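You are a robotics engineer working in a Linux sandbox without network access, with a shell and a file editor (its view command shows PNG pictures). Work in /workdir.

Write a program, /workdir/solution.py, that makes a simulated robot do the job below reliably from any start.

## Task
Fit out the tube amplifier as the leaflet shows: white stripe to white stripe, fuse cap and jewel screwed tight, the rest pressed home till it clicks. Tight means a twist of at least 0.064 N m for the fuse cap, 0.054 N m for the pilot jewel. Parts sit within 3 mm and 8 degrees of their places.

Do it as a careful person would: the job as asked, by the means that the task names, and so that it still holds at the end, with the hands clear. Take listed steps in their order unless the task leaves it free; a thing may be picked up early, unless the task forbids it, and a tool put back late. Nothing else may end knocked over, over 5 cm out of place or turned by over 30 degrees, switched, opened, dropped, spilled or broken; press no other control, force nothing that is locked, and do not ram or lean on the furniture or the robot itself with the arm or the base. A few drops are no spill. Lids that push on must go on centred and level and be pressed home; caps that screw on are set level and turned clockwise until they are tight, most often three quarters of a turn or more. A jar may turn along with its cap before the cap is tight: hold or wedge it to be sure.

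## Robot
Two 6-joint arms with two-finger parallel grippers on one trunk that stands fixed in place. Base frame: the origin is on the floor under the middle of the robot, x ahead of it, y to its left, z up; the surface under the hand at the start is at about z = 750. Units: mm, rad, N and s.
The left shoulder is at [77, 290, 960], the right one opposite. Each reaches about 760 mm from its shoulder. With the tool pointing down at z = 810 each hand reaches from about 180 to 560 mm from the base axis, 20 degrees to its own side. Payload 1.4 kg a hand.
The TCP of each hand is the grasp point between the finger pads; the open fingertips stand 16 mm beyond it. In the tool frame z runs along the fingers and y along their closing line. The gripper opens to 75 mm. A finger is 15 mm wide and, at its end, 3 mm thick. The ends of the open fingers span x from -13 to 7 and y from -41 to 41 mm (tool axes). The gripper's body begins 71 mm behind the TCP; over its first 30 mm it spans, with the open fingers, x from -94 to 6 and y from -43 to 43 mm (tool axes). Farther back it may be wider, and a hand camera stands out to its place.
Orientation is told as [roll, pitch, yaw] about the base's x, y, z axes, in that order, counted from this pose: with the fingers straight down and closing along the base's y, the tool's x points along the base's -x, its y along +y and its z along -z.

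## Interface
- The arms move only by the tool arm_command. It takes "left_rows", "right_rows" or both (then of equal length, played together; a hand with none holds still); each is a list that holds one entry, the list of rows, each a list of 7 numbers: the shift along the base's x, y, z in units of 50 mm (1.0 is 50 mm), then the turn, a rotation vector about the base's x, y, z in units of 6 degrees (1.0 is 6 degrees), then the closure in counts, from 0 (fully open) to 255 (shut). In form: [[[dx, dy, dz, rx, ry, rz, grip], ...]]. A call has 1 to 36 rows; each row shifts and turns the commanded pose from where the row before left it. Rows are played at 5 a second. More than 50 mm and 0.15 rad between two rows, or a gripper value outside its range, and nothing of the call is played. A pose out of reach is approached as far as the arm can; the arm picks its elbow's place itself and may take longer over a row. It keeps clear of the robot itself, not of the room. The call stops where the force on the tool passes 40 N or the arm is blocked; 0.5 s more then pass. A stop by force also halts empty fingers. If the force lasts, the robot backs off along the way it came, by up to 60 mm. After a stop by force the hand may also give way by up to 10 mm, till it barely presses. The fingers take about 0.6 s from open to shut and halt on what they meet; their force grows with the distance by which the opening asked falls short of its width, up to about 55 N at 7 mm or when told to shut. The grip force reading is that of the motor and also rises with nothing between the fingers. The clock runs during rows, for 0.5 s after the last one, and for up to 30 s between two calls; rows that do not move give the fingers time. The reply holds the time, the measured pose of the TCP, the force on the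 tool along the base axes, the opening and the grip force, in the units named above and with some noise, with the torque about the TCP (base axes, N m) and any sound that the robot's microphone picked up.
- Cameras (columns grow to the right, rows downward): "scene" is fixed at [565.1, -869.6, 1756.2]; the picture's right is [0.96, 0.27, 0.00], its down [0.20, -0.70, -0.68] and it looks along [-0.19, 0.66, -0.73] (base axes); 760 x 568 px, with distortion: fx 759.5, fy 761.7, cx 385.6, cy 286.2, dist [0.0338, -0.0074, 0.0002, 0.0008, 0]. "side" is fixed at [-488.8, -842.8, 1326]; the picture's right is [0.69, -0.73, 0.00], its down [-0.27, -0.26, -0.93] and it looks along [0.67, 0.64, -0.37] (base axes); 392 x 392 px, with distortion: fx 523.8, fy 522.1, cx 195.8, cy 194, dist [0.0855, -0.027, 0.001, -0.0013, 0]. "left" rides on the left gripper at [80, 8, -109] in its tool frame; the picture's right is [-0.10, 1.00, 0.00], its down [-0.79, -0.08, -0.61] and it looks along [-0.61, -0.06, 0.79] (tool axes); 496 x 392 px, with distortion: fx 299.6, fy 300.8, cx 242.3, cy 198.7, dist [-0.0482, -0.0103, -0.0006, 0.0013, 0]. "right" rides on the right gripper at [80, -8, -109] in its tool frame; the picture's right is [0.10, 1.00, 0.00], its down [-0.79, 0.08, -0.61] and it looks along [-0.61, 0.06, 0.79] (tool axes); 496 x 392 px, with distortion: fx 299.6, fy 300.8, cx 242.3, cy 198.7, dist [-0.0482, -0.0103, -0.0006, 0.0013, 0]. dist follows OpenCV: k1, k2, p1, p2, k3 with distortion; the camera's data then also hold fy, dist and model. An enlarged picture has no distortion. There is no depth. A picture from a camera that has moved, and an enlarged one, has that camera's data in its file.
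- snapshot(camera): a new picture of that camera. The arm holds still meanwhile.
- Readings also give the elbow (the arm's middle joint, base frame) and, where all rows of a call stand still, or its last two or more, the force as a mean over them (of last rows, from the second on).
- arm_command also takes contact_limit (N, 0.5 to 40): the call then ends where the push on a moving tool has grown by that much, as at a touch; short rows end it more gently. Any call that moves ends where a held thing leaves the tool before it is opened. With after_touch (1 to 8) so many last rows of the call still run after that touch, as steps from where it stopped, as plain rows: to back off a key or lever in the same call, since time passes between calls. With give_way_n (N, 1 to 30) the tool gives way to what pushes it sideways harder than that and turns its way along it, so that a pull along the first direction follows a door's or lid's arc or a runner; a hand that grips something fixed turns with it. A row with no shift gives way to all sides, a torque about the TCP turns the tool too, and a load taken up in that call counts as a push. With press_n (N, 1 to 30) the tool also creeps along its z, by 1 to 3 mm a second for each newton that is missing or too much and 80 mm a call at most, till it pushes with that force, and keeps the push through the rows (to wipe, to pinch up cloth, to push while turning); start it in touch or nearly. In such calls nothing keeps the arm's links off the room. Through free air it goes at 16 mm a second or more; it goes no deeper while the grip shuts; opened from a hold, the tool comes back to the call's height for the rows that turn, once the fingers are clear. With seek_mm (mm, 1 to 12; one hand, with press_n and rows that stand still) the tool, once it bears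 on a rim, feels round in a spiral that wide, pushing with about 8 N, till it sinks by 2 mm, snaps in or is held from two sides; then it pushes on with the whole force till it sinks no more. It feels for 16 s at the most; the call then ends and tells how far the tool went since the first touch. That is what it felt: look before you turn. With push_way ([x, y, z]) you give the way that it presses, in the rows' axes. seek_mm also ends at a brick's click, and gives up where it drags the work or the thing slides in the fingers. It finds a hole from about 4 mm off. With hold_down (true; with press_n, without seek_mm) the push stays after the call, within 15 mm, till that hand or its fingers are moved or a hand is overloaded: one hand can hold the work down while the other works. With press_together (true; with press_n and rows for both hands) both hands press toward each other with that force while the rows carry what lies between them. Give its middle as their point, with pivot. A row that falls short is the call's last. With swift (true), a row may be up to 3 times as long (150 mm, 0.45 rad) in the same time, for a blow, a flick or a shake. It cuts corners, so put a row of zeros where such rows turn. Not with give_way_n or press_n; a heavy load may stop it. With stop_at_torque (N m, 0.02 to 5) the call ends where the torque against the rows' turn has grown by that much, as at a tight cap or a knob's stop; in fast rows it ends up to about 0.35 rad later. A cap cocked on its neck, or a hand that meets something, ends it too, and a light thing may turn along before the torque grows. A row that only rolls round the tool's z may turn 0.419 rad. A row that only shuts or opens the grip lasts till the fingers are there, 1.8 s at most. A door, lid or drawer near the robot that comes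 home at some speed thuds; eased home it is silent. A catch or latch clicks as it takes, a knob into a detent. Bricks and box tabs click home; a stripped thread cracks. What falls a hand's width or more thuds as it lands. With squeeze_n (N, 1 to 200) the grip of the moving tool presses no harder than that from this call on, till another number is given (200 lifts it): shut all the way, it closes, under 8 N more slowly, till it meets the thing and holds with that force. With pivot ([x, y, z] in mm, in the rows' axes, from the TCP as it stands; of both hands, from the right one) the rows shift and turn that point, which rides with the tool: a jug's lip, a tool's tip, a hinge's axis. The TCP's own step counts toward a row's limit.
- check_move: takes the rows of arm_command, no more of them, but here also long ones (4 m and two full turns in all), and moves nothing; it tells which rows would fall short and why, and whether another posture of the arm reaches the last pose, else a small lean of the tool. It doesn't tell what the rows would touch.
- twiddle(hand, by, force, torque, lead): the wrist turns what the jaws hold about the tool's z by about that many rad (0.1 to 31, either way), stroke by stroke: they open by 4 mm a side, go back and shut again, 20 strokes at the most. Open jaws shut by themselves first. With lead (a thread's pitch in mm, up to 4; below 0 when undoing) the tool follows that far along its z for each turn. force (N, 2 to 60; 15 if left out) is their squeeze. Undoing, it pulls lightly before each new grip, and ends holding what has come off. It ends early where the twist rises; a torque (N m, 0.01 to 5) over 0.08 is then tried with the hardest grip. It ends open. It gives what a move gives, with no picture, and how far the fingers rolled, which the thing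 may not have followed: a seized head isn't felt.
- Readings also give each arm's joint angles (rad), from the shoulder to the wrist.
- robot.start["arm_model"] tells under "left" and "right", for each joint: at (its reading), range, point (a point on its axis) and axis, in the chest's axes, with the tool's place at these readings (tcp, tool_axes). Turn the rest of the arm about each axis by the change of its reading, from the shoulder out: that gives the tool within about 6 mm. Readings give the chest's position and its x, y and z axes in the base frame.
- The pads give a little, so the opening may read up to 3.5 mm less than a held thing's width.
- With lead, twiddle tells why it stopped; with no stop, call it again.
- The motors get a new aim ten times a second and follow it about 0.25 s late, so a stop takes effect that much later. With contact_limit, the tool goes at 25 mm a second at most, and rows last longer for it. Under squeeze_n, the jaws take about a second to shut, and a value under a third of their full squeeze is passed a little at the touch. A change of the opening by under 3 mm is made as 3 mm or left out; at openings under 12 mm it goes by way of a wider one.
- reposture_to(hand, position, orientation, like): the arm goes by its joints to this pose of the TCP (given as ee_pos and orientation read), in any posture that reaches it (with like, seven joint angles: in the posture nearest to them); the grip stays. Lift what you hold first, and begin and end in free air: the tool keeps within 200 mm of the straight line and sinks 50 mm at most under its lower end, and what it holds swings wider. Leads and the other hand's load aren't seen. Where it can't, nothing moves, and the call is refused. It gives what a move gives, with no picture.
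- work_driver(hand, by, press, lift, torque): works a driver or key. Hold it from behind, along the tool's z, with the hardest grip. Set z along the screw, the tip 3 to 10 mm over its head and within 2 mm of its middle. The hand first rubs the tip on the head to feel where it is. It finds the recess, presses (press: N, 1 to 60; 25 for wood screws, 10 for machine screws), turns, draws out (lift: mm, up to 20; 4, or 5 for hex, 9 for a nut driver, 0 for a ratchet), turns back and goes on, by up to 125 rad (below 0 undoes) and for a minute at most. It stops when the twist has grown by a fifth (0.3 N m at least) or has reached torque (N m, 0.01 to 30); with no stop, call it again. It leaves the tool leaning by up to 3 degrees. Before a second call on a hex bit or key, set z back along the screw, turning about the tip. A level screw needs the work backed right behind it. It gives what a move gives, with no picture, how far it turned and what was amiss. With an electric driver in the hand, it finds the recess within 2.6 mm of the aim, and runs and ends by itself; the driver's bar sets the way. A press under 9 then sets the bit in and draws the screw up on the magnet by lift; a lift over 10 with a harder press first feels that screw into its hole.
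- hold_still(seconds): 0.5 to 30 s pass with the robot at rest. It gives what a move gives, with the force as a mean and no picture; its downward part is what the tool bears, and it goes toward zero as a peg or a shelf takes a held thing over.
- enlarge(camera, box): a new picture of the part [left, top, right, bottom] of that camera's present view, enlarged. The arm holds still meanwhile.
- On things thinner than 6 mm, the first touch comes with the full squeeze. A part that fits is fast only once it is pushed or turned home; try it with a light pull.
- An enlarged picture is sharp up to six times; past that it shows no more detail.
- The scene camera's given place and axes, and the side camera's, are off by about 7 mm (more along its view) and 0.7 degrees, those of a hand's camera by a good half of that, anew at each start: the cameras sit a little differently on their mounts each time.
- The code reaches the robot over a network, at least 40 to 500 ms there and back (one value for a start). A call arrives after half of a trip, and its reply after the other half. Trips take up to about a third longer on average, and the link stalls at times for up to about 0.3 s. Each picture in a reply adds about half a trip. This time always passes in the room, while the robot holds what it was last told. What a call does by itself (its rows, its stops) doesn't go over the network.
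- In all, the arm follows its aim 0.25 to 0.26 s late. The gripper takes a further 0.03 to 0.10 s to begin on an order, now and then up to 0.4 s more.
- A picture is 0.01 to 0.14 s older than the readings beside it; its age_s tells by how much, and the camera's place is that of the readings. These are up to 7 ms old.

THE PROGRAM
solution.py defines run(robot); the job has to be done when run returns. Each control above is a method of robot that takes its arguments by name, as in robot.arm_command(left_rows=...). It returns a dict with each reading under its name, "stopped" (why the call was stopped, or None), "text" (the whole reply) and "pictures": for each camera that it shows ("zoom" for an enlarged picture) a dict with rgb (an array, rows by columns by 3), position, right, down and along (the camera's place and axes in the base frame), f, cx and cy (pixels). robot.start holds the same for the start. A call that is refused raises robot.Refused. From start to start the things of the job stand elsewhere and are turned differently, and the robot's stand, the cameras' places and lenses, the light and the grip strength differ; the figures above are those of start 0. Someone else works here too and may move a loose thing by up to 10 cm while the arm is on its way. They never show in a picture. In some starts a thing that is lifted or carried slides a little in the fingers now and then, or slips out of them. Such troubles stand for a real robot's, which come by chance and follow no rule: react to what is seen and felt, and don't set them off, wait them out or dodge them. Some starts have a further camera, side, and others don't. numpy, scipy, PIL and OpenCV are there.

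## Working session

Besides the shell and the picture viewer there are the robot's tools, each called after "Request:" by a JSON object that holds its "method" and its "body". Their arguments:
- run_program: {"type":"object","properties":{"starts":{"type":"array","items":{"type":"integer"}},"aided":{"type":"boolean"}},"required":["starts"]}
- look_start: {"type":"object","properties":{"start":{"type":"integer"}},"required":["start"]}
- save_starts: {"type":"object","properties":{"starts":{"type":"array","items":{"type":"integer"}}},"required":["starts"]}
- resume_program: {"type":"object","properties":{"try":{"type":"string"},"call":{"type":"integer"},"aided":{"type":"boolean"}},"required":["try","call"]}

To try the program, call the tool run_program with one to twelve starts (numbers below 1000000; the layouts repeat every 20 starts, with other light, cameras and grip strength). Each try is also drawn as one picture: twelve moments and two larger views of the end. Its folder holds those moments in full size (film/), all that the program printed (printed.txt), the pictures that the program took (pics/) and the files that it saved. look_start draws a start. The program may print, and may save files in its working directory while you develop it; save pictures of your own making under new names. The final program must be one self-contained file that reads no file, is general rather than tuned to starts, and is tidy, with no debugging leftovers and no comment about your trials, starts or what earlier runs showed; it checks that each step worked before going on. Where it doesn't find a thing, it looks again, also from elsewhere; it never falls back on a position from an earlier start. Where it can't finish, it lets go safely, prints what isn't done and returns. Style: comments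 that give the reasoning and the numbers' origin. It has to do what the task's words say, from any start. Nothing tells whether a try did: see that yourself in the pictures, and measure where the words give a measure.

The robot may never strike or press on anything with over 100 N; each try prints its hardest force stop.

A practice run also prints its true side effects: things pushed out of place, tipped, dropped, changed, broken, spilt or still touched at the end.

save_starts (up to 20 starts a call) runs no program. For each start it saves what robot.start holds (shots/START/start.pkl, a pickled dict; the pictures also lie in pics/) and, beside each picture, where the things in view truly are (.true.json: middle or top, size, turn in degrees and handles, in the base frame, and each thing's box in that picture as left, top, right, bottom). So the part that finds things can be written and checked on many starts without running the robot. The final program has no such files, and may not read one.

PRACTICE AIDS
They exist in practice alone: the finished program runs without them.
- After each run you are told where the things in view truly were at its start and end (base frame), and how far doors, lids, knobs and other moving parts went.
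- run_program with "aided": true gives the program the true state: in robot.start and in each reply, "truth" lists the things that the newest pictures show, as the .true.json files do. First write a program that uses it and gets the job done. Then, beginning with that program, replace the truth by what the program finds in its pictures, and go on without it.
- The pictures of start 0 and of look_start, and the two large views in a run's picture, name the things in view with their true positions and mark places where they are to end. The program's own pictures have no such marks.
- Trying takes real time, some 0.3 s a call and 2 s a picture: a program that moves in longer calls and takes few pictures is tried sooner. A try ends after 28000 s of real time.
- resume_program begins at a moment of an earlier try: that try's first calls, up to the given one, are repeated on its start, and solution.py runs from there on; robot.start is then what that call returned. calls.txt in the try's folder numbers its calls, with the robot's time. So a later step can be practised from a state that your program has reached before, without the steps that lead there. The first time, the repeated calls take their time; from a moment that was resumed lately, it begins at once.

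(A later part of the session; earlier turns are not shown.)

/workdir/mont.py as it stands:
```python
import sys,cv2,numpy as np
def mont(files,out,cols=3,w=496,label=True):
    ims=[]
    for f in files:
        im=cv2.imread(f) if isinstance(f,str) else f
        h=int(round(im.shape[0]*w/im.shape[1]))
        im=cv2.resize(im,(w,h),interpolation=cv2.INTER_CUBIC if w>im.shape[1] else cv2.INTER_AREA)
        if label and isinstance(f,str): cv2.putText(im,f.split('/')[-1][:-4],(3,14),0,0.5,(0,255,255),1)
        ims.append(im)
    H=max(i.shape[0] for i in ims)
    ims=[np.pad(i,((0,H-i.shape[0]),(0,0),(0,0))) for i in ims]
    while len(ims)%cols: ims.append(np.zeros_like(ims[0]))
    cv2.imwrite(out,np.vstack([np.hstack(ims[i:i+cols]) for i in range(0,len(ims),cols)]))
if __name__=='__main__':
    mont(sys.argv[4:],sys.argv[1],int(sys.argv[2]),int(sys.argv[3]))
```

```bash
cd /workdir && cat src/3_vision.py src/4_arm.py
```

```text
# ---------------------------------------------------------------------------------------------
# Fitting a model's edges to pictures
# ---------------------------------------------------------------------------------------------
class Picture:
    BINS = 8                                     # directions that edges are sorted into

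    def __init__(self, shot):
        self.rgb = shot["rgb"].astype(np.float32)
        # The square root evens out the contrast of edges in light and in shadow.
        self.tone = cv2.GaussianBlur(np.sqrt(self.rgb + 4), (0, 0), 0.7)
        self.focal = np.array([shot["f"], shot.get("fy", shot["f"])])
        self.centre = np.array([shot["cx"], shot["cy"]])
        self.dist = shot.get("dist", np.zeros(5))
        self.size = np.array(self.rgb.shape[1::-1])
        axes = Rotation.from_matrix(np.array([shot["right"], shot["down"], shot["along"]]).T)
        self.told = pose(shot["position"], axes.as_matrix())
        self.covered = np.zeros(self.rgb.shape[:2], np.uint8)    # by the gripper
        self._distances = None

    def project(self, points):
        """Pixels of points given in the camera's frame."""
        depth = np.maximum(points[..., 2], 5.0)
        x, y = points[..., 0] / depth, points[..., 1] / depth
        square = np.minimum(x * x + y * y, 1.5)  # farther out, the lens formula folds back
        k1, k2, p1, p2, k3 = self.dist
        radial = 1 + square * (k1 + square * (k2 + square * k3))
        bent = np.stack([x * radial + 2 * p1 * x * y + p2 * (square + 2 * x * x),
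                         y * radial + p1 * (square + 2 * y * y) + 2 * p2 * x * y], -1)
        return bent * self.focal + self.centre

    def cover(self, points):
        """Marks the hull of these points, and 2 mm around it, as hidden by the gripper."""
        hull = cv2.convexHull(np.rint(self.project(points)).astype(np.int32))
        cv2.fillConvexPoly(self.covered, hull, 1)
        cv2.polylines(self.covered, [hull], True, 1, int(4 * self.focal[0] / points[:, 2].max()))

    def shows(self, pixels, border=4):
        return ((pixels >= border) & (pixels < self.size - border - 1)).all(-1)

    def at(self, layer, pixels):
        index = np.clip(np.rint(pixels).astype(int), 0, self.size - 1)
        return layer[index[..., 1], index[..., 0]]

    def edge_distance(self, pixels, ways):
        """How far each pixel is from an edge that runs its way."""
        if self._distances is None:
            slopes = [cv2.Sobel(self.tone, cv2.CV_32F, dx, 1 - dx) for dx in (1, 0)]
            best = np.hypot(*slopes).argmax(2)[..., None]
            dx, dy = (np.take_along_axis(slope, best, 2)[..., 0] for slope in slopes)
            edges = cv2.Canny((100 * dx).astype(np.int16), (100 * dy).astype(np.int16),
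                              120, 240, L2gradient=True) > 0
            runs = np.arctan2(dx, -dy) * self.BINS / np.pi
            self._distances = np.stack([cv2.distanceTransform(
                (~edges | (abs((runs - k + 4) % self.BINS - 4) > 1)).astype(np.uint8), cv2.DIST_L2, 3)
                for k in range(self.BINS)], -1)
        bins = np.rint(np.arctan2(ways[..., 1], ways[..., 0]) * self.BINS / np.pi).astype(int) % self.BINS
        index = np.clip(np.rint(pixels).astype(int), 0, self.size - 1)
        return np.where(self.shows(pixels), self._distances[index[..., 1], index[..., 0], bins], 99)

    def edge_across(self, pixels, normals, reach):
        """The offset along each normal to the likeliest edge within reach, and its contrast."""
        steps = np.arange(-reach - 1, reach + 1.01, 0.5)
        profile = 0
        for beside in (-1, 0, 1):
            spots = (pixels + beside * normals[:, ::-1] * (1, -1))[:, None] + steps[:, None] * normals[:, None]
            profile = profile + cv2.remap(self.tone, spots.astype(np.float32), None, cv2.INTER_CUBIC,
                                          borderMode=cv2.BORDER_REPLICATE) / 3
        slope = norm(profile[:, 2:] - profile[:, :-2], axis=2)
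        before, here, after, steps = slope[:, :-2], slope[:, 1:-1], slope[:, 2:], steps[2:-2]
        merit = np.where((here > before) & (here >= after), np.minimum(here, 2.0), 0)
        merit *= np.exp(-0.5 * (steps / (0.6 * reach)) ** 2)
        best = np.arange(len(pixels)), merit.argmax(1)
        bend = np.minimum(before[best] - 2 * here[best] + after[best], -1e-6)
        offset = steps[best[1]] + np.clip(0.25 * (before[best] - after[best]) / bend, -0.5, 0.5)
        return offset, np.where(merit[best] > 0, here[best], 0)


@dataclass
class Fit:
    step: np.ndarray           # how the model has to be moved from the guess
    information: np.ndarray    # the inverse covariance that the pictures alone give
    share: float               # the part of the model's edges that the pictures confirm
    count: int                 # how many points of its edges were in view


def mismatch(picture, placings, points, ways, limit):
    """For each placing of the model in the camera's frame, how far its edges lie from those in
    the picture: 0 on them, 1 at the limit (pixels) or farther."""
    axes, origins = placings[:, :3, :3].transpose(0, 2, 1), placings[:, None, :3, 3]
    pixels = picture.project(points @ axes + origins)
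    ahead = picture.project((points + ways) @ axes + origins)
    return np.minimum(picture.edge_distance(pixels, ahead - pixels) / limit, 1).mean(1)


def search(views, guess, covariance):
    """A coarse step for the model. Steps are drawn from what is known of it, and the drawing
    narrows round by round to those that match best."""
    draw = np.random.default_rng(0).multivariate_normal
    mean, width, weight = np.zeros(6), 1.5 * covariance, inv(covariance)
    for limit in (12, 10, 8, 6, 5, 4, 3, 3):
        steps = draw(mean, width, 500, check_valid="ignore")
        placings = np.tile(np.eye(4), (len(steps), 1, 1))
        placings[:, :3, :3], placings[:, :3, 3] = turn(steps[:, 3:]), steps[:, :3]
        cost = 0.002 * ((steps @ weight) * steps).sum(1)
        for picture, points, ways in views:
            thin = slice(None, None, 1 + len(points) // 200)
            cost += mismatch(picture, guess @ placings, points[thin], ways[thin], limit) / len(views)
        best = steps[np.argsort(cost)[:30]]
        mean, width = best[:10].mean(0), 1.3 * np.cov(best.T) + 0.15 * width
    return mean


def refine(views, guess, covariance, step, reaches):
    """Gauss-Newton steps that pull the model's edges onto those of the pictures."""
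    weight = inv(covariance)
    for reach in reaches:
        information, pull, confirmed = np.zeros((6, 6)), np.zeros(6), []
        for picture, points, ways in views:
            arms = points @ turn(step[3:]).T
            spots = arms + step[:3]
            pixels = picture.project(carry(guess, spots))
            slopes = np.stack([picture.project(carry(guess, spots + 0.1 * axis)) - pixels
                               for axis in np.eye(3)], -1) / 0.1
            normals = unit(np.einsum("nij,nj->ni", slopes, ways @ turn(step[3:]).T))[:, ::-1] * (1, -1)
            offset, contrast = picture.edge_across(pixels, normals, reach)
            across = np.einsum("ni,nij->nj", normals, slopes)
            jacobian = np.c_[across, np.cross(arms, across)]
            # Contrast under 0.25 is grain. Edges far from the model's are other things'.
            trust = np.clip((contrast - 0.25) / 0.6, 0, 1) / (1 + (offset / (0.3 * reach)) ** 2)
            information += jacobian.T @ (trust[:, None] * jacobian)
            pull += jacobian.T @ (trust * offset)
            confirmed += list((contrast > 0.35) & (abs(offset) < 1.0))
        step = step + np.linalg.solve(information + weight, pull - weight @ step)
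    return Fit(step, information, float(np.mean(confirmed)), len(confirmed))


def fit(edges_in_view, guess, covariance, coarse=True):
    """Fits a model whose frame is guessed to lie at `guess` in the camera's.

    edges_in_view(placing) lists (picture, points, directions) for a placing of the model. The
    fit starts from the guess and from the coarse search's result, and the better one stands.
    """
    def views_at(step):
        return [view for view in edges_in_view(guess @ moved(np.eye(4), step)) if len(view[1]) >= 6]

    best = Fit(np.zeros(6), np.zeros((6, 6)), 0.0, 0)
    views = views_at(best.step)
    if not views:
        return best
    for step in [best.step] + ([search(views, guess, covariance)] if coarse else []):
        rough = refine(views, guess, covariance, step, (6, 5, 4, 3, 3))
        fine_views = views_at(rough.step)
        if fine_views:
            result = refine(fine_views, guess, covariance, rough.step, (3, 2.5, 2, 2, 2))
            best = max(best, result, key=lambda found: found.share)
    return best


# ---------------------------------------------------------------------------------------------
# The arm's geometry, and how far it stands from where it reads
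# ---------------------------------------------------------------------------------------------
class Linkage:
    """One arm as robot.start describes it. `base` is the robot's base in the working frame."""
    STIFFNESS = 1000.0 * np.array([80, 80, 80, 10, 10, 10])    # N mm per rad, from force against lag

    def __init__(self, start, side, base):
        model = start["arm_model"][side]
        chest = base @ pose(start["chest position"], np.array(start["chest axes"]).T)
        self.joints = [j for j, axis in enumerate(model["axis"]) if any(axis)]
        self.axes = unit(np.array(model["axis"])[self.joints]) @ chest[:3, :3].T
        self.points = carry(chest, model["point"])[self.joints]
        self.rest = np.array(model["at"])[self.joints]
        self.range = np.array(model["range"])[self.joints]
        axes = Rotation.from_matrix(np.array(model["tool_axes"]).T).as_matrix()
        self.tool = chest @ pose(model["tcp"], axes)

    def forward(self, angles):
        """The tool's pose, its change with each joint, and a point on each joint's axis."""
        chain, axes, points = np.eye(4), [], []
        for axis, point, spin in zip(self.axes, self.points, turn(self.axes * (angles - self.rest)[:, None])):
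            axes.append(chain[:3, :3] @ axis)
            points.append(carry(chain, point))
            chain = chain @ pose(point - spin @ point, spin)
        tool = chain @ self.tool
        return tool, np.c_[np.cross(axes, tool[:3, 3] - points), axes].T, np.array(points)

    def solve(self, target, start=None):
        """Joint angles for a pose, and the room (rad) that the tightest joint has left."""
        angles = self.rest if start is None else start
        scale = np.array([1, 1, 1, 200, 200, 200])                   # a hand is 200 mm long
        for _ in range(40):
            tool, jacobian, _ = self.forward(angles)
            miss, jacobian = scale * change(tool, target), scale[:, None] * jacobian
            if norm(miss) < 0.2:
                return angles, min((angles - self.range[:, 0]).min(), (self.range[:, 1] - angles).min())
            step = np.linalg.solve(jacobian.T @ jacobian + 25 * np.eye(6), jacobian.T @ miss)
            angles = angles + step * min(1, 0.4 / abs(step).max())
        return angles, -1.0

    def pushing(self, target, force, start=None):
        """The command under which the tool stays at the target while it pushes straight down.
        The joints are so soft that it lies about 3 mm lower and 3 mm nearer for each newton;
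        a command straight below the target would shove the work sideways."""
        angles = self.solve(target, start)[0]
        tool, jacobian, _ = self.forward(angles)
        return moved(target, change(tool, self.forward(angles - force * jacobian[2] / self.STIFFNESS)[0]))


class PoseError:
    """Learns the step from the tool's pose as read to its pose as seen.

    A Gaussian process: most of the step comes from the joints' zero points and from sag, which
    hold for all postures; the rest changes slowly with posture, or from move to move (play).
    """
    ZERO, SAG = 0.035, 0.02          # rad: the readings are off by 2 to 6 degrees in all
    CHASSIS = np.diag([8, 8, 8, 0, 0, 0.03])     # how far off its first placing may be
    SLOW, SPAN = spread(1.5, 0.4), 0.6           # the part that changes over so many rad
    PLAY = spread(0.5, 0.15)

    def __init__(self, linkage):
        self.linkage = linkage
        self.looks = []              # (angles, causes, step, covariance)
        self._solved = None

    def causes(self, angles):
        tool, jacobian, points = self.linkage.forward(angles)
        # A joint sags with the lever of the hand's weight about it; 300 mm is a usual lever.
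        levers = (np.cross(jacobian[3:].T, (tool[:3, 3] + points[-1]) / 2 - points) @ UP) / 300
        chassis = self.CHASSIS.copy()
        chassis[:3, 5] = chassis[5, 5] * np.cross(UP, tool[:3, 3] - self.linkage.tool[:3, 3])
        return np.c_[self.ZERO * jacobian, self.SAG * jacobian * levers, chassis]

    def shared(self, angles, causes):
        """The covariance between the step at these angles and the step at each look."""
        return np.hstack([np.zeros((6, 0))] + [
            causes @ look[1].T + self.SLOW * np.exp(-0.5 * (norm(angles - look[0]) / self.SPAN) ** 2)
            for look in self.looks])

    def add(self, angles, step, covariance):
        # A look in nearly the same posture replaces the older one.
        self.looks = [look for look in self.looks if norm(look[0] - angles) > 0.05][-59:]
        self.looks.append((angles, self.causes(angles), step, covariance))
        table = np.vstack([self.shared(*look[:2]) for look in self.looks])
        for k, look in enumerate(self.looks):
            table[6 * k:6 * k + 6, 6 * k:6 * k + 6] += look[3] + self.PLAY
        self._solved = inv(table)

    def predict(self, angles):
        """The step to expect at these joint angles, and its covariance."""
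        causes = self.causes(angles)
        covariance = causes @ causes.T + self.SLOW + self.PLAY
        if not self.looks:
            return np.zeros(6), covariance
        shared = self.shared(angles, causes)
        gain = shared @ self._solved
        return gain @ np.concatenate([look[2] for look in self.looks]), covariance - gain @ shared.T
```

```bash
cd /workdir && cat src/5_bench.py src/6_hand.py
```

```text
# ---------------------------------------------------------------------------------------------
# The bench: everything below works in the chassis frame
# ---------------------------------------------------------------------------------------------
STRAIGHT_EDGES = joined([line(corners + corners[:1], 6) for corners in (DECK_CORNERS, BOARD_CORNERS)])


class Bench:
    """Where the robot stands as seen from the chassis, and what stands on chassis and board."""

    def __init__(self, chassis):
        self.base = inv(chassis)
        self.things = list(SOCKETS.values())

    def edges(self, eye, in_front=()):
        """The edges of all that stands still, as far as an eye can see them."""
        points, ways = joined([STRAIGHT_EDGES] + [outline(thing, eye) for thing in self.things])
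        shown = ~hidden(points, eye, self.things + list(in_front), BLOCKS)
        return points[shown], ways[shown]

    def solids(self, points, ignore=()):
        """For each solid on the bench: how far beside it the points are, and the height of its top."""
        yield np.zeros(len(points)), 0.0
        for low, high in BLOCKS:
            yield norm(np.maximum(np.maximum(low - points, points - high), 0)[:, :2], axis=1), high[2]
        for thing in self.things:
            if thing not in ignore:
                out = norm(points[:, :2] - thing.pose[:2, 3], axis=1)
                for radius, _, top in thing.shape.drums + thing.shape.glass:
                    yield np.maximum(out - radius, 0), thing.pose[2, 3] + top

    def gaps(self, points, ignore=()):
        """How near the points come to each solid."""
        return np.array([np.hypot(beside, np.maximum(points[:, 2] - top, 0)).min()
                         for beside, top in self.solids(points, ignore)])

    def lift(self, points, margin):
        """How far the points have to be raised to be a margin clear of everything."""
        return max(top + margin - points[beside < margin, 2].min(initial=np.inf)
                   for beside, top in self.solids(points))


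def in_view(pictures, placing, points, ways):
    """For each picture, the points of a placed model that it shows."""
    spots = carry(placing, points)
    views = []
    for picture in pictures:
        pixels = picture.project(spots)
        shown = (spots[:, 2] > 30) & picture.shows(pixels) & (picture.at(picture.covered, pixels) == 0)
        views.append((picture, points[shown], ways[shown]))
    return views


def place_camera(pictures, camera, pivot, covariance, edges, coarse=True):
    """Corrects a camera's pose by the edges in its pictures. It gives the fit, whose step
    (about the pivot) is the camera's, and the corrected pose."""
    def edges_in_view(placing):
        points, ways = edges(pivot + inv(placing)[:3, 3])
        return in_view(pictures, placing, points - pivot, ways)

    found = fit(edges_in_view, inv(camera) @ pose(pivot), covariance, coarse)
    undone = inv(moved(np.eye(4), found.step))
    found.step = change(np.eye(4), undone)
    return found, pose(pivot) @ undone @ pose(-pivot) @ camera


def place_thing(pictures, camera, thing, covariance, others=(), blocks=(), coarse=True):
    """Corrects a thing's pose by its edges. The covariance is in the thing's own frame."""
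    def edges_in_view(placing):
        placed = Thing(thing.shape, camera @ placing)
        points, ways = outline(placed, camera[:3, 3])
        shown = ~hidden(points, camera[:3, 3], [placed, *others], blocks)
        return in_view(pictures, placing, carry(inv(placed.pose), points[shown]), ways[shown] @ placed.pose[:3, :3])

    found = fit(edges_in_view, inv(camera) @ thing.pose, covariance, coarse)
    return found, thing.pose @ moved(np.eye(4), found.step)


def mark_turn(picture, camera, thing, within, others=(), blocks=()):
    """By how much (rad) a thing's stripe or pointer is turned from where its pose puts it, or
    None if it doesn't show within so many degrees. The marks are 1.6 to 3.6 mm wide."""
    x, z, sign = thing.shape.mark
    degrees = np.arange(-180, 180)
    points = carry(thing.pose, np.c_[x * np.cos(np.radians(degrees)), x * np.sin(np.radians(degrees)), 0 * degrees + z])
    pixels = picture.project(carry(inv(camera), points))
    tone = sign * picture.at(cv2.GaussianBlur(picture.tone, (0, 0), 1.5), pixels).min(1)
    shown = (picture.shows(pixels) & (picture.at(picture.covered, pixels) == 0)
             & ~hidden(points, camera[:3, 3], [thing, *others], blocks))
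    flank = int(np.degrees(3.8 / abs(x)))
    contrast = tone - np.maximum(np.roll(tone, flank), np.roll(tone, -flank))
    contrast *= shown & np.roll(shown, flank) & np.roll(shown, -flank)
    peak = np.argmax(contrast * (abs(degrees) <= within))
    if contrast[peak] < 2.0:                     # white on black gives 5 to 9
        return None
    near = peak + np.arange(-flank, flank + 1)
    return np.radians(near[contrast[near % 360] > contrast[peak] / 2].mean() - 180)

# ---------------------------------------------------------------------------------------------
# One hand with its camera
# ---------------------------------------------------------------------------------------------
class Hand:
    def __init__(self, robot, bench, side):
        self.robot, self.bench, self.side = robot, bench, side
        self.reply = robot.start
        self.linkage = Linkage(robot.start, side, bench.base)
        self.error = PoseError(self.linkage)
        self.last_look = None                    # (joint angles, what the learnt error missed there)
        self.aim = self.read                     # the commanded pose, which the arm trails
        self.closure = 0
        self.heard = []
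        self.held = None                         # a Thing whose pose is in the tool frame
        camera = Picture(robot.start["pictures"][side]).told
        self.mount = inv(self.read) @ bench.base @ camera

    # --- readings ---
    def reading(self, name):
        return np.array(self.reply[f"{self.side}_{name}"], float)

    @property
    def angles(self):
        return self.reading("joint angles")[self.linkage.joints]

    @property
    def read(self):
        axes = Rotation.from_euler("xyz", self.reading("orientation")).as_matrix() @ FINGERS_DOWN
        return self.bench.base @ pose(self.reading("ee_pos"), axes)

    def offset(self, angles):
        """The step from read to true pose. Near the last look, that look counts in full."""
        step = self.error.predict(angles)[0]
        if self.last_look:
            step = step + self.last_look[1] * np.exp(-0.5 * (norm(angles - self.last_look[0]) / 0.3) ** 2)
        return step

    @property
    def tool(self):
        """The best estimate of the tool's true pose."""
        return moved(self.read, self.offset(self.angles))

    @property
    def camera(self):
        return self.tool @ self.mount

    @property
    def part(self):
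        """The best estimate of the held part's true pose."""
        return self.tool @ self.held.pose

    def aim_for(self, goal):
        """What the tool's pose will read when it truly is at the goal."""
        angles = self.linkage.solve(moved(goal, -self.offset(self.angles)), self.angles)[0]
        return moved(goal, -self.offset(angles))

    def room(self, goal, force=0.0):
        """How far (rad) the tightest joint stays from its limit at a goal."""
        aim = self.aim_for(goal)
        return self.linkage.solve(self.linkage.pushing(aim, force) if force else aim)[1]

    # --- moving ---
    def steer(self, aims, speed=150.0, rest=1, **options):
        """Leads the command through poses at a speed (mm/s; a turn counts with a 300 mm lever).
        It gives why it was stopped, or None."""
        rows = []
        for aim in aims:
            step = change(self.aim, aim)
            count = int(max(1, np.ceil(max(norm(step[:3]), 300 * norm(step[3:])) / (0.2 * speed))))
            shift, spin = np.reshape(step, (2, 3)) @ self.bench.base[:3, :3] / count
            rows += [[*(shift / 50).tolist(), *(spin / np.radians(6)).tolist(), self.closure]] * count
            self.aim = aim
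        rows += [[0.0] * 6 + [self.closure]] * rest
        for first in range(0, len(rows), 36):
            self.reply = self.robot.arm_command(**{f"{self.side}_rows": [rows[first:first + 36]]}, **options)
            self.heard.append(str(self.reply.get("heard", "")))
            stop = self.reply["stopped"] or ("out of reach" if "out of reach" in self.reply["text"] else None)
            if stop:
                self.aim = self.read
                return stop
        return None

    def glide(self, aims, speed=150.0):
        """Steers where nothing should be in the way."""
        stop = self.steer(aims, speed)
        if stop:
            raise Trouble(f"the {self.side} arm was stopped on its way ({stop})")

    def set_opening(self, width, **options):
        self.closure = int(np.clip(round(255 * (1 - width / 75)), 0, 255))
        self.steer([], rest=2, **options)

    def go(self, goal, within=5.0, speed=150.0, tries=4):
        """Moves the tool to a pose. Friction leaves the arm short of each command by a few mm,
        so what is left over is commanded again."""
        for _ in range(tries):
            step = change(self.read, self.aim_for(goal))
            if max(norm(step[:3]), 80 * norm(step[3:])) < within:
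                return
            self.glide([moved(self.aim, step)], speed)

    def route(self, start, goal, points):
        """Poses that lead from above the start to above the goal in an arch, with the points
        (tool frame) 15 mm clear of all things."""
        step = change(start, goal)
        shares = np.linspace(0, 1, 2 + int(norm(step[:2]) / 15 + norm(step[3:]) / 0.15))
        poses = [moved(start, share * step) for share in shares]
        lifts = np.array([max(0, self.bench.lift(carry(each, points), 15)) for each in poses])
        lifts = maximum_filter1d(lifts, 3)       # also between the poses
        corners = [0]
        while corners[-1] < len(poses) - 1:      # a string pulled taut over the heights
            here = corners[-1]
            slopes = (lifts[here + 1:] - lifts[here]) / (shares[here + 1:] - shares[here])
            corners.append(len(poses) - 1 - np.argmax(slopes[::-1] > slopes.max() - 1e-6))
        return [raised(poses[k], lifts[k]) for k in corners]

    def travel(self, goal):
        """Goes to a pose, or as low over it as is clear, over the things on the bench."""
        points = np.vstack([gripper(self.reading("opening"))] + ([surface(self.held)] if self.held else []))
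        first, *others = self.route(self.tool, goal, points)
        self.go(first, 6, speed=80, tries=2)
        sag = raised(np.eye(4), 3.0)
        self.glide([sag @ self.aim_for(each) for each in others], 180)

    # --- seeing ---
    def picture(self, about=None, width=100.0):
        """The camera's whole view, or an enlargement of so many mm about a point (tool frame)."""
        if about is None:
            picture = Picture(self.robot.snapshot(camera=self.side)["pictures"][self.side])
        else:
            whole = Picture(self.robot.start["pictures"][self.side])
            spot = carry(inv(self.mount), about)
            half = np.minimum(whole.size / whole.size[0] * whole.focal[0] * width / 2 / spot[2], whole.size / 2 - 1)
            middle = np.clip(whole.project(spot), half, whole.size - 1 - half)
            box = np.rint(np.r_[middle - half, middle + half]).astype(int).tolist()
            picture = Picture(self.robot.enlarge(camera=self.side, box=box)["pictures"]["zoom"])
        body = [(x, y, -58) for x in (6, -94) for y in (-70, 70)]
        for corners in fingers(np.vstack([FINGER_FAR, FINGER_NEAR, FINGER_ROOT]), self.reading("opening")) + [body]:
            picture.cover(carry(inv(self.mount), corners))
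        return picture

    def look(self, about=None, width=100.0):
        """Takes pictures, finds the tool's true pose from the bench's edges in them, and gives them."""
        self.steer([])                           # the arm creeps for a moment after a move
        pictures = [self.picture()]
        if about is not None:
            pictures.append(self.picture(carry(inv(self.tool), about), width))
        guess, covariance = self.tool, 2 * self.error.predict(self.angles)[1]
        in_front = [Thing(self.held.shape, guess @ self.held.pose)] if self.held else []
        found, camera = place_camera(pictures, guess @ self.mount, guess[:3, 3], covariance,
                                     lambda eye: self.bench.edges(eye, in_front))
        if found.share > 0.4 and found.count > 60:
            step = change(self.read, camera @ inv(self.mount))
            self.error.add(self.angles, step, inv(found.information / 4 + inv(4 * covariance)))
            self.last_look = self.angles, step - self.error.predict(self.angles)[0]
        return pictures

    def calibrate(self):
        """Finds how the camera sits on the gripper from the fingers' outline. The mount is told
        only to about 4 mm and 0.4 degrees; several openings tell depth from sideways shift."""
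        edges = joined([line(FINGER_FAR, 2), line(FINGER_NEAR, 2)])
        shots = []
        for width in (18, 45, 75):
            self.set_opening(width)
            points = np.vstack(fingers(edges[0], self.reading("opening")))
            ways = np.vstack(fingers(edges[1], 0))
            for picture in (self.picture(), self.picture((0, 0, 0), width + 50)):
                picture.covered[:] = 0
                shots.append((picture, points - self.mount[:3, 3], ways))
        found = fit(lambda placing: [in_view([picture], placing, points, ways)[0] for picture, points, ways in shots],
                    inv(self.mount) @ pose(self.mount[:3, 3]), spread(4, 0.35))
        if found.share < 0.5:
            raise Trouble(f"the {self.side} camera does not show its fingers clearly")
        self.mount = pose(self.mount[:3, 3]) @ inv(moved(np.eye(4), found.step)) @ pose(-self.mount[:3, 3]) @ self.mount
```

```bash
cd /workdir && cat src/8_job.py
```

```text
# ---------------------------------------------------------------------------------------------
# Fitting one part
# ---------------------------------------------------------------------------------------------
def attitude(tilt, yaw):
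    """The tool's axes with the fingers leaning forward by tilt and turned by yaw (degrees)."""
    return Rotation.from_euler("xyz", [0, -tilt, yaw], degrees=True).as_matrix() @ FINGERS_DOWN


def grasp(part, tilt, yaw):
    """The tool's pose for a part that stands upright. Its axis crosses the middle of the pads'
    ends, 8 mm beyond the TCP."""
    tool = pose(axes=attitude(tilt, yaw)) @ pose((0, 0, -8))
    lowest = carry(tool, [(6, 0, TIP), (-5, 0, TIP)])[:, 2].min()
    return pose(part.pose[:3, 3] + (part.kind.tips - lowest) * UP) @ tool


def spun(matrix, angle):
    """The pose turned about its own z."""
    return matrix @ pose(axes=turn(angle * UP))


class Fitting:
    """Takes one part from the board and makes it fast on its socket."""
    # Fingers slip at about 1.1 times their squeeze, and a push is stopped at 40 N.
    SQUEEZE = {"click": 45, "thread": 30, "loose": 20}
    PUSHES = (4, 10, 16, 21, 26, 31, 36)

    def __init__(self, hand, part, socket):
        self.hand, self.bench, self.part, self.kind = hand, hand.bench, part, part.kind
        self.socket = socket
        self.goal = socket.pose                  # the part's place, as if it stood on the deck
        self.width = 2 * self.kind.shape.radius
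        self.tilt = self.yaw = None

    def place(self, height):
        """The tool's pose that holds the part upright with its foot so high over the deck."""
        return raised(self.goal, height) @ inv(self.hand.held.pose)

    @property
    def foot(self):
        return self.hand.part[2, 3] - DECK

    @property
    def approach(self):
        """The foot's height at which the part meets the first thing on its way down."""
        tops = [thing.pose[2, 3] + thing.shape.height - DECK for thing in self.bench.things
                if thing is not self.socket and norm(thing.pose[:2, 3] - self.socket.pose[:2, 3]) < 5]
        return max(tops + [self.kind.mouth])

    # --- planning ---
    def rate(self, tilt, yaw):
        """What speaks against an attitude: little room for the fingers, and a poor view."""
        take = grasp(self.part, tilt, yaw)
        leave = raised(self.goal, self.kind.seat) @ inv(self.part.pose) @ take
        cost = 0.03 * abs(tilt - 18) + 0.006 * abs(yaw)
        for tool, thing, extra in ((take, self.part, 14), (leave, self.socket, 10)):
            gaps = self.bench.gaps(carry(tool, gripper(self.width + extra)), [thing])
            cost += 10 * np.exp(-gaps / 3).sum() if gaps.min() > 1 else np.inf
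            eye = (raised(tool, 15) @ self.hand.mount)[:3, 3]
            others = [other for other in self.bench.things if norm(other.pose[:2, 3] - thing.pose[:2, 3]) > 5]
            cost += 2 * hidden(carry(thing.pose, circle(12, 14)[0]), eye, others, BLOCKS).mean()
        if self.kind.ring and self.kind.shape.mark:                  # a stripe shows only from the front
            cost += 4 * max(0, 0.65 + unit(carry(inv(self.goal), eye)[:2])[0])
        return cost

    def reaches(self, tilt, yaw):
        take = grasp(self.part, tilt, yaw)
        held = Thing(self.kind.shape, inv(take) @ self.part.pose)
        leave = raised(self.goal, self.kind.seat) @ inv(held.pose)
        if self.hand.room(leave, self.PUSHES[-1] if self.kind.fixing == "click" else 0) < 0.05:
            return False
        points = np.vstack([gripper(self.width), surface(held)])
        way = self.hand.route(take, raised(leave, self.approach - self.kind.seat + 15), points)
        return all(self.hand.room(each) > 0.1 for each in [take, raised(leave, self.kind.shape.height), *way])

    def plan(self):
        """Chooses the attitude, and gives its cost. Screwing needs the tool upright."""
        tilts = (0,) if self.kind.fixing == "thread" else (10, 15, 20, 25, 30, 35, 40)
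        options = sorted((self.rate(tilt, yaw), tilt, yaw) for tilt in tilts for yaw in range(-75, 76, 15))
        for cost, self.tilt, self.yaw in options:
            if cost < np.inf and self.reaches(self.tilt, self.yaw):
                return cost
        return np.inf

    # --- seeing ---
    def look_at(self, matrix):
        """A look with a close-up of the part, as if it had this pose."""
        height = self.kind.shape.height
        return self.hand.look(carry(matrix, 0.4 * height * UP), 0.8 * height + 45)

    def others(self):
        return [thing for thing in self.bench.things if thing is not self.part]

    def see_standing(self, slack):
        """Measures the part where it stands on the board, within some mm of where it was."""
        pictures = self.look_at(self.part.pose)
        found, seen = place_thing(pictures, self.hand.camera, self.part, spread((slack, slack, 0.15), 0.1),
                                  self.others(), BLOCKS)
        if found.share < 0.4:
            raise Trouble(f"the {self.kind.name} is no longer where it stood")
        self.part.pose = pose(seen[:3, 3] * (1, 1, 0), self.part.pose[:3, :3])
        if self.kind.shape.mark:
            turned = mark_turn(pictures[1], self.hand.camera, self.part, 180, self.others(), BLOCKS)
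            self.part.pose = spun(self.part.pose, turned or 0)

    def see_held(self, resting_at=None):
        """Measures how the part sits in the fingers. One view tells its distance poorly, so a
        slide is taken only if it explains the pictures better. Where the part rests on
        something, its height is known, and with that its distance."""
        hand = self.hand
        pictures = self.look_at(hand.part)
        if hand.reading("opening") < self.width - 4:
            raise Trouble(f"the {self.kind.name} slipped out of the fingers")
        guess = Thing(self.kind.shape, hand.part)
        near, far = spread((0.6, 0.6, 0.6), (0.8, 0.8, 0.1)), spread((2.5, 2.5, 6), (4, 4, 0.1))
        if resting_at is not None:
            guess.pose, near = raised(guess.pose, resting_at - self.foot), spread((1.5, 1.5, 0.25), (1.5, 1.5, 0.1))
        fits = [place_thing(pictures, hand.camera, guess, covariance, self.others(), BLOCKS, coarse)
                for covariance, coarse in ((near, False), (far, True))]
        found, seen = fits[int(fits[1][0].share > fits[0][0].share + 0.1)]
        if found.share > 0.35:
            hand.held.pose = inv(hand.tool) @ seen
        return pictures

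    def match_stripes(self, picture):
        """Reads both stripes from one picture, so that the goal brings one over the other."""
        hand = self.hand
        held = Thing(self.kind.shape, hand.part)
        hand.held.pose = spun(hand.held.pose, mark_turn(picture, hand.camera, held, 25) or 0)
        if self.socket.shape.mark:
            self.goal = spun(self.socket.pose, mark_turn(picture, hand.camera, self.socket, 25, [held], BLOCKS) or 0)

    # --- doing ---
    def shut(self):
        self.hand.set_opening(0, squeeze_n=self.SQUEEZE[self.kind.fixing])
        if abs(self.hand.reading("opening") - self.width + 1) > 3:
            raise Trouble(f"the fingers did not close on the {self.kind.name}")

    def take(self):
        hand, part = self.hand, self.part
        over = self.kind.shape.height - self.kind.tips + 12
        hand.set_opening(self.width + 14)
        hand.travel(raised(grasp(part, self.tilt, self.yaw), over))
        hand.look()
        hand.go(raised(grasp(part, self.tilt, self.yaw), over), 3)
        self.see_standing(3)
        hand.go(raised(grasp(part, self.tilt, self.yaw), over - 6), 1.5)
        hand.go(grasp(part, self.tilt, self.yaw), 1.5, speed=60)
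        self.see_standing(0.5)
        hand.go(grasp(part, self.tilt, self.yaw), 1.2, speed=60)
        self.shut()
        self.see_standing(0.7)
        hand.held = Thing(self.kind.shape, inv(hand.tool) @ part.pose)
        self.bench.things.remove(part)
        if self.kind.ring:
            self.bench.things.append(Thing(self.kind.ring, part.pose))
        hand.glide([raised(hand.aim, 25)], 50)

    def come_down(self, height):
        """Lines the part up just over a height. It sinks in short steps and is corrected on the
        way: a joint that turns back first has to cross 2 to 3 mm of friction and play."""
        hand = self.hand
        for above, look in ((12, True), (9, False), (6.5, False), (4.5, True), (3, False), (1.8, False)):
            if above < 12 and self.foot < height + above + 0.5:
                above = max(self.foot - height - 0.5, 1.0)
            hand.go(self.place(height + above), 0.4, speed=50, tries=1)
            if look:
                pictures = self.see_held()
                if self.kind.shape.mark and above == 12:
                    self.match_stripes(pictures[1])

    def enter(self):
        """Gets the part past its socket's rim. The play is only about 0.4 mm; a part that comes
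        down on the rim is led round in growing circles under a light push until it drops in."""
        hand, mouth = self.hand, self.kind.mouth
        for _ in range(5):
            self.come_down(mouth)
            hand.glide([raised(hand.aim, mouth - 3 - self.foot)], 15)
            for radii in ((2, 4.5), (4.5, 6.5), (6.5, 8), None):
                if self.foot < mouth - 1.5:
                    return
                if radii:
                    self.circle(mouth, 2.5, *radii)
            self.see_held(resting_at=mouth)
            hand.glide([hand.aim_for(self.place(mouth + 14))], 40)
        raise Trouble(f"the {self.kind.name} does not go in")

    def circle(self, height, force, first, last):
        """Two rounds of the command about the place. Some 3 mm of its radius go into friction."""
        hand = self.hand
        middle = hand.linkage.pushing(hand.aim_for(self.place(height)), force, hand.angles)
        hand.glide([pose(radius * np.array([np.cos(angle), np.sin(angle), 0])) @ middle for radius, angle in
                    zip(np.linspace(first, last, 16), np.arange(16) * np.pi / 4)] + [middle], 40)

    def push(self, height, *forces):
        """Leads the push on a part at this height through these forces."""
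        hand = self.hand
        aim = hand.aim_for(self.place(height))
        return hand.steer([hand.linkage.pushing(aim, force, hand.angles) for force in forces], 50)

    def press(self):
        """Pushes harder step by step until the part clicks. The arm's bending makes it read up
        to 3 mm too deep; deeper than that, the fingers are slipping."""
        hand, seat = self.hand, self.kind.seat
        hand.heard.clear()
        clicked = False
        for force in self.PUSHES:
            stop = self.push(seat, force)
            clicked = any("snap" in sound or "click" in sound for sound in hand.heard)
            astray = norm(hand.part[:2, 3] - self.goal[:2, 3]) > 5 or self.foot < seat - 6
            if clicked or stop or astray:
                break
        if not stop:
            self.push(seat, *np.arange(force - 6, 0, -6), 0)
        if not any("snap" in sound or "click" in sound for sound in hand.heard):
            raise Trouble(f"the {self.kind.name} did not click")

    def roll(self, height, yaw, force=0, **options):
        """Turns the upright tool about the socket's axis. The readings' error changes with the
        wrist's angle, so the way is led through a pose every 8 degrees."""
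        hand = self.hand
        now = np.degrees(np.arctan2(-hand.tool[0, 1], hand.tool[1, 1]))
        way = np.linspace((now, force), (yaw, 0), 2 + int(abs(yaw - now) / 8))[1:]
        return hand.steer([hand.linkage.pushing(hand.aim_for(self.astride(height, each)), push, hand.angles)
                           for each, push in way], 220, **options)

    def astride(self, height, yaw):
        return grasp(Thing(self.kind.shape, raised(self.socket.pose, height), self.kind), 0, yaw)

    def twist(self):
        """The clockwise torque on the part. One reading has 0.04 N m of noise."""
        readings = []
        for _ in range(4):
            self.hand.steer([])
            readings.append(self.hand.reading("wrist_torque")[2])
        return np.mean(readings)

    def screw(self):
        """Clockwise strokes until the twist rises. The wrist's own friction takes up to 0.09 N m,
        so a reading of 0.16 leaves more than the 0.064 asked for."""
        hand, height = self.hand, self.kind.seat + 1.5
        free = [yaw for yaw in range(-105, 76, 15) if hand.room(self.astride(height, yaw)) > 0.12
                and self.bench.gaps(carry(self.astride(height, yaw), gripper(self.width + 12))).min() > 2]
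        for stroke in range(20):
            if self.roll(height, min(free), 3 if stroke < 2 else 0, stop_at_torque=0.1):
                for _ in range(3):
                    hand.steer([moved(hand.aim, np.radians([0, 0, 0, 0, 0, -3]))])
                    if self.twist() > 0.16:
                        hand.steer([hand.read])
                        return
            held, hand.held = hand.held, None
            hand.set_opening(self.width + 12)
            if stroke == 0:
                hand.look()
            self.roll(height, max(free))
            if stroke % 3 == 0:
                hand.look()
            hand.go(self.astride(height, max(free)), 1.2)
            self.shut()
            hand.held = held
        raise Trouble(f"the {self.kind.name} does not get tight")

    def let_go(self):
        hand = self.hand
        hand.held = None
        hand.set_opening(self.width + 10)
        hand.glide([raised(hand.aim, self.kind.shape.height - self.kind.tips + 15)], 50)

    def check(self):
        """Looks whether the part sits where it should."""
        seated = Thing(self.kind.shape, raised(self.goal, self.kind.seat))
        others = self.others()
        self.bench.things.append(seated)
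        pictures = self.look_at(seated.pose)
        found, seen = place_thing(pictures, self.hand.camera, seated, spread((0.4, 0.4, 3), 0.5), others, BLOCKS)
        if found.share < 0.3 or norm(found.step[:3]) > 2:
            raise Trouble(f"the {self.kind.name} does not sit at its place")

    def run(self):
        hand, kind = self.hand, self.kind
        self.take()
        hand.travel(self.place(self.approach + 15))
        hand.look()
        if self.approach > kind.mouth:
            self.come_down(self.approach)
        self.enter()
        if kind.fixing == "click":
            self.press()
        else:
            self.push(kind.seat + (2 if kind.fixing == "thread" else 0), 4)
        if kind.fixing == "thread":
            self.screw()
        else:
            self.push(kind.seat, 0)
        self.let_go()
        self.check()
```

```bash
cd /workdir && cat dev.py exp.py ph.sh logs.py
```

```text
# ======================= development only =======================
import pickle, os, time, traceback
np.set_printoptions(precision=2, suppress=True, linewidth=200)
class Rec:
    def __init__(s, robot):
        s.robot = robot; s.start = robot.start; s.log = []; s.Refused = robot.Refused
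    def __getattr__(s, name):
        def f(**kw):
            t = time.time(); r = getattr(s.robot, name)(**kw); r['real'] = time.time() - t
            for p in r.get('pictures', {}).values(): p['n'] = len(s.log) + 1
            s.log.append((name, kw, r)); return r
        return f
    def save(s):
        L = [(n, kw, {k: ({c: {a: b for a, b in p.items() if a != 'rgb'} for c, p in v.items()} if k == 'pictures' else v) for k, v in r.items()}) for n, kw, r in s.log]
        pickle.dump((s.start, L), open('log.pkl', 'wb'))
REC = None
_print = print; LOGF = None
def print(*a, **k):
    _print(*a, **k, file=LOGF, flush=True) if LOGF else _print(*a, **k)
def deg(step): return np.r_[step[:3], np.degrees(step[3:])]
OVER = [0]
def overlay(views, placing, tag, out='.'):
    ims = []
    for pic, pts, ways in views:
        im = cv2.resize(np.clip(pic.rgb[..., ::-1], 0, 255).astype(np.uint8), None, fx=1.5, fy=1.5, interpolation=cv2.INTER_CUBIC)
        for u in pic.project(carry(placing, pts)):
            cv2.circle(im, tuple(np.round(((u + .5) * 1.5 - .5) * 16).astype(int)), 12, (0, 255, 0), -1, cv2.LINE_AA, 4)
        ims.append(im)
    H = max(i.shape[0] for i in ims)
    ims = [np.pad(i, ((0, H - i.shape[0]), (0, 0), (0, 0))) for i in ims][:4]
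    OVER[0] += 1
    cv2.imwrite(f'{out}/ov{OVER[0]:03d}_{tag}.jpg', np.hstack(ims), [cv2.IMWRITE_JPEG_QUALITY, 88])
_fit = fit
OUT = '.'; VERB = True; DRAW = True
def fit(edges_in_view, guess, covariance, coarse=True):
    import sys
    t = time.time(); r = _fit(edges_in_view, guess, covariance, coarse)
    who = sys._getframe(1).f_code.co_name + '/' + sys._getframe(2).f_code.co_name
    placing = guess @ moved(np.eye(4), r.step)
    if DRAW: overlay(edges_in_view(placing), placing, who.replace('/', '-'), OUT)
    sd = deg(np.sqrt(np.diag(inv(r.information + inv(covariance)))))
    if VERB: print(f'   fit ov{OVER[0]:03d} #{len(REC.log) if REC else 0} {who} step {deg(r.step)} sd {sd} share {r.share:.2f} n {r.count} {time.time() - t:.1f}s')
    return r
def show(h, tag=''):
    r = h.reply; T = h.tool
    e = np.degrees(Rotation.from_matrix(T[:3, :3] @ FINGERS_DOWN).as_euler('xyz'))
    print(f"#{len(REC.log)} {tag} t {r['time_s']} tool {T[:3, 3]} {e} F {h.reading('force')} T {h.reading('wrist_torque')} op {h.reading('opening')} gf {h.reading('gripper_force')} {r['stopped'] or ''}")
def said(h):
    print('   SAID:', ' | '.join(l for l in h.reply['text'].split('\n') if not l.startswith(('left_', 'right_', 'chest', 'time_s'))))
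TRUE_PARTS = [('fuse', 388, 195), ('fuse cap', 328, 195), ('jewel', 328, 257)] + [('knob', 328, y) for y in (-235, -297, -359)] + \
    [('preamp tube', 392, y) for y in (-235, -297, -359)] + [('shield', 456, y) for y in (-235, -297, -359)] + \
    [('power tube', 454, 257), ('power tube', 454, 319), ('filter can', 388, 319), ('rectifier', 454, 195)]
KINDS = {k.name: k for k, _ in LEAFLET}
def true_bench():
    b = Bench(pose((392, -20, 759.8))); parts = []
    for k, x, y in TRUE_PARTS:
        t = Thing(KINDS[k].standing, pose((x - 392, y + 20, 0)), KINDS[k]); parts.append(t); b.things.append(t)
    return b, parts
CUR = [None]
_steer = Hand.steer
def steer(h, aims, *a, **k):
    import sys
    r = _steer(h, aims, *a, **k); f = sys._getframe(1); names = []
    while f and len(names) < 3:
        if f.f_code.co_name not in ('glide', '<listcomp>'): names.append(f.f_code.co_name)
        f = f.f_back
    if names[0] == 'look': return r
    c = CUR[0]
    if c and h.held: P = h.part; d = deg(change(c.goal, P)); w = 'part'
    elif c and c.tilt is not None and c.part in h.bench.things: d = deg(change(grasp(c.part, c.tilt, c.yaw), h.tool)); w = 'grip'
    else: T = h.tool; d = np.r_[T[:3, 3], np.degrees(Rotation.from_matrix(T[:3, :3] @ FINGERS_DOWN).as_euler('xyz'))]; w = 'tool'
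    F = lambda v, n=1: ' '.join(f'{x:.{n}f}' for x in v)
    print(f"#{len(REC.log)} {'<'.join(names)} t{h.reply['time_s']:.0f} {w} [{F(d[:3])}] [{F(d[3:])}] lag [{F(change(h.read, h.aim)[:3], 0)}] F [{F(h.reading('force'), 0)}] Tz {h.reading('wrist_torque')[2]:.2f} op {h.reading('opening')} {h.reply.get('heard', '')} {r or ''}")
    return r
Hand.steer = steer
_mark = mark_turn
def mark_turn(*a, **k):
    r = _mark(*a, **k); print('   mark', None if r is None else round(np.degrees(r), 1)); return r
def run(robot):
    global REC, LOGF
    LOGF = open('dev.txt', 'w')
    REC = Rec(robot)
    t0 = time.time()
    try: main(REC)
    except Exception: print(traceback.format_exc()); _print(traceback.format_exc()[-600:])
    finally: REC.save(); print('real time', round(time.time() - t0), 'in calls', round(sum(l[2]['real'] for l in REC.log)))
START = int(os.getcwd().split('start')[-1]) if 'start' in os.getcwd() else 0
def choose(hands, parts, kind, socket):
    J = [Fitting(hands[0] if p.pose[1, 3] > 0 else hands[1], p, socket) for p in parts if p.kind is kind and p in hands[0].bench.things]
    t = time.time(); C = [j.plan() for j in J]; j = J[int(np.argmin(C))]
    print('=====', kind.name, j.part.pose[:2, 3], j.tilt, j.yaw, np.array(C), f'{time.time() - t:.1f}s'); return j
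def park(h, k=0):
    s = 1 if h.side == 'left' else -1
    return [pose((-60, 275 * s, 215), attitude(3, 0)), pose((-70, 235 * s, 190), attitude(10, 30 * s))][k]
def main(robot):
    b, parts = true_bench(); hands = [Hand(robot, b, s) for s in ('left', 'right')]
    for h in hands: h.steer([]); h.calibrate(); h.look()
    for h in hands:
        for k in (1, 0): h.travel(park(h, k)); h.look(); print('SURVEY', len(REC.log), h.camera.ravel().tolist())
    robot.snapshot(camera='scene')
    last = None
    for i, (kind, name) in enumerate(LEAFLET):
        if i not in TODO[START % len(TODO)]: continue
        j = choose(hands, parts, kind, SOCKETS[name]); h = j.hand
        if last and last is not h: last.travel(park(last))
        last = h; CUR[0] = j; h.steer([])
        try: j.run(); print('DONE', kind.name)
        except Trouble as e:
            print('TROUBLE', e); _print('TROUBLE', e); h.steer([h.read]); h.held = None; h.set_opening(j.width + 14); h.go(raised(h.tool, 60), 10)
        CUR[0] = None
    last.travel(park(last))
TODO = [(0, 1), (2, 3), (4, 6, 9), (12, 13), (14, 15), (8, 11, 5)]
#!/bin/bash
# ph.sh run_start kindregex linesregex
awk -v k="$2" '/^=====/{on=($0~k)} on' runs/$1/dev.txt | grep -E "=====|TROUBLE|DONE|$3" | sed -E 's/<run(<main)?//;s/<main//'
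import pickle,glob,cv2,sys,numpy as np
from mont import mont
def load(run,rgb=True):
    run,_,st=str(run).partition(':');d=sorted(glob.glob(f'/workdir/runs/{int(run):03d}_start{st or chr(42)}'))[0]
    start,L=pickle.load(open(d+'/log.pkl','rb'))
    F=sorted([f for f in glob.glob(d+'/pics/*.png') if not f.split('/')[-1].startswith('000')],key=lambda f:int(f.split('/')[-1].split('_')[0]));k=0
    for n,kw,r in L:
        for p in r.get('pictures',{}).values():
            if n in('snapshot','enlarge'):
                p['file']=F[k];k+=1
                if rgb: p['rgb']=cv2.imread(p['file'])[...,::-1].copy()
    return start,L
if __name__=='__main__':
    # logs.py run cols width n1 n2 ...  (nearest picture at or before my call number)
    s,L=load(sys.argv[1],False);ims=[]
    for a in sys.argv[4:]:
        n=int(a)
        while not L[n-1][2].get('pictures') or L[n-1][0] not in('snapshot','enlarge'): n-=1
        im=cv2.imread(list(L[n-1][2]['pictures'].values())[0]['file']);cv2.putText(im,str(n),(3,18),0,.7,(0,255,255),2);ims.append(im)
    mont(ims,'/workdir/tmp/a.png',int(sys.argv[2]),int(sys.argv[3]))
```

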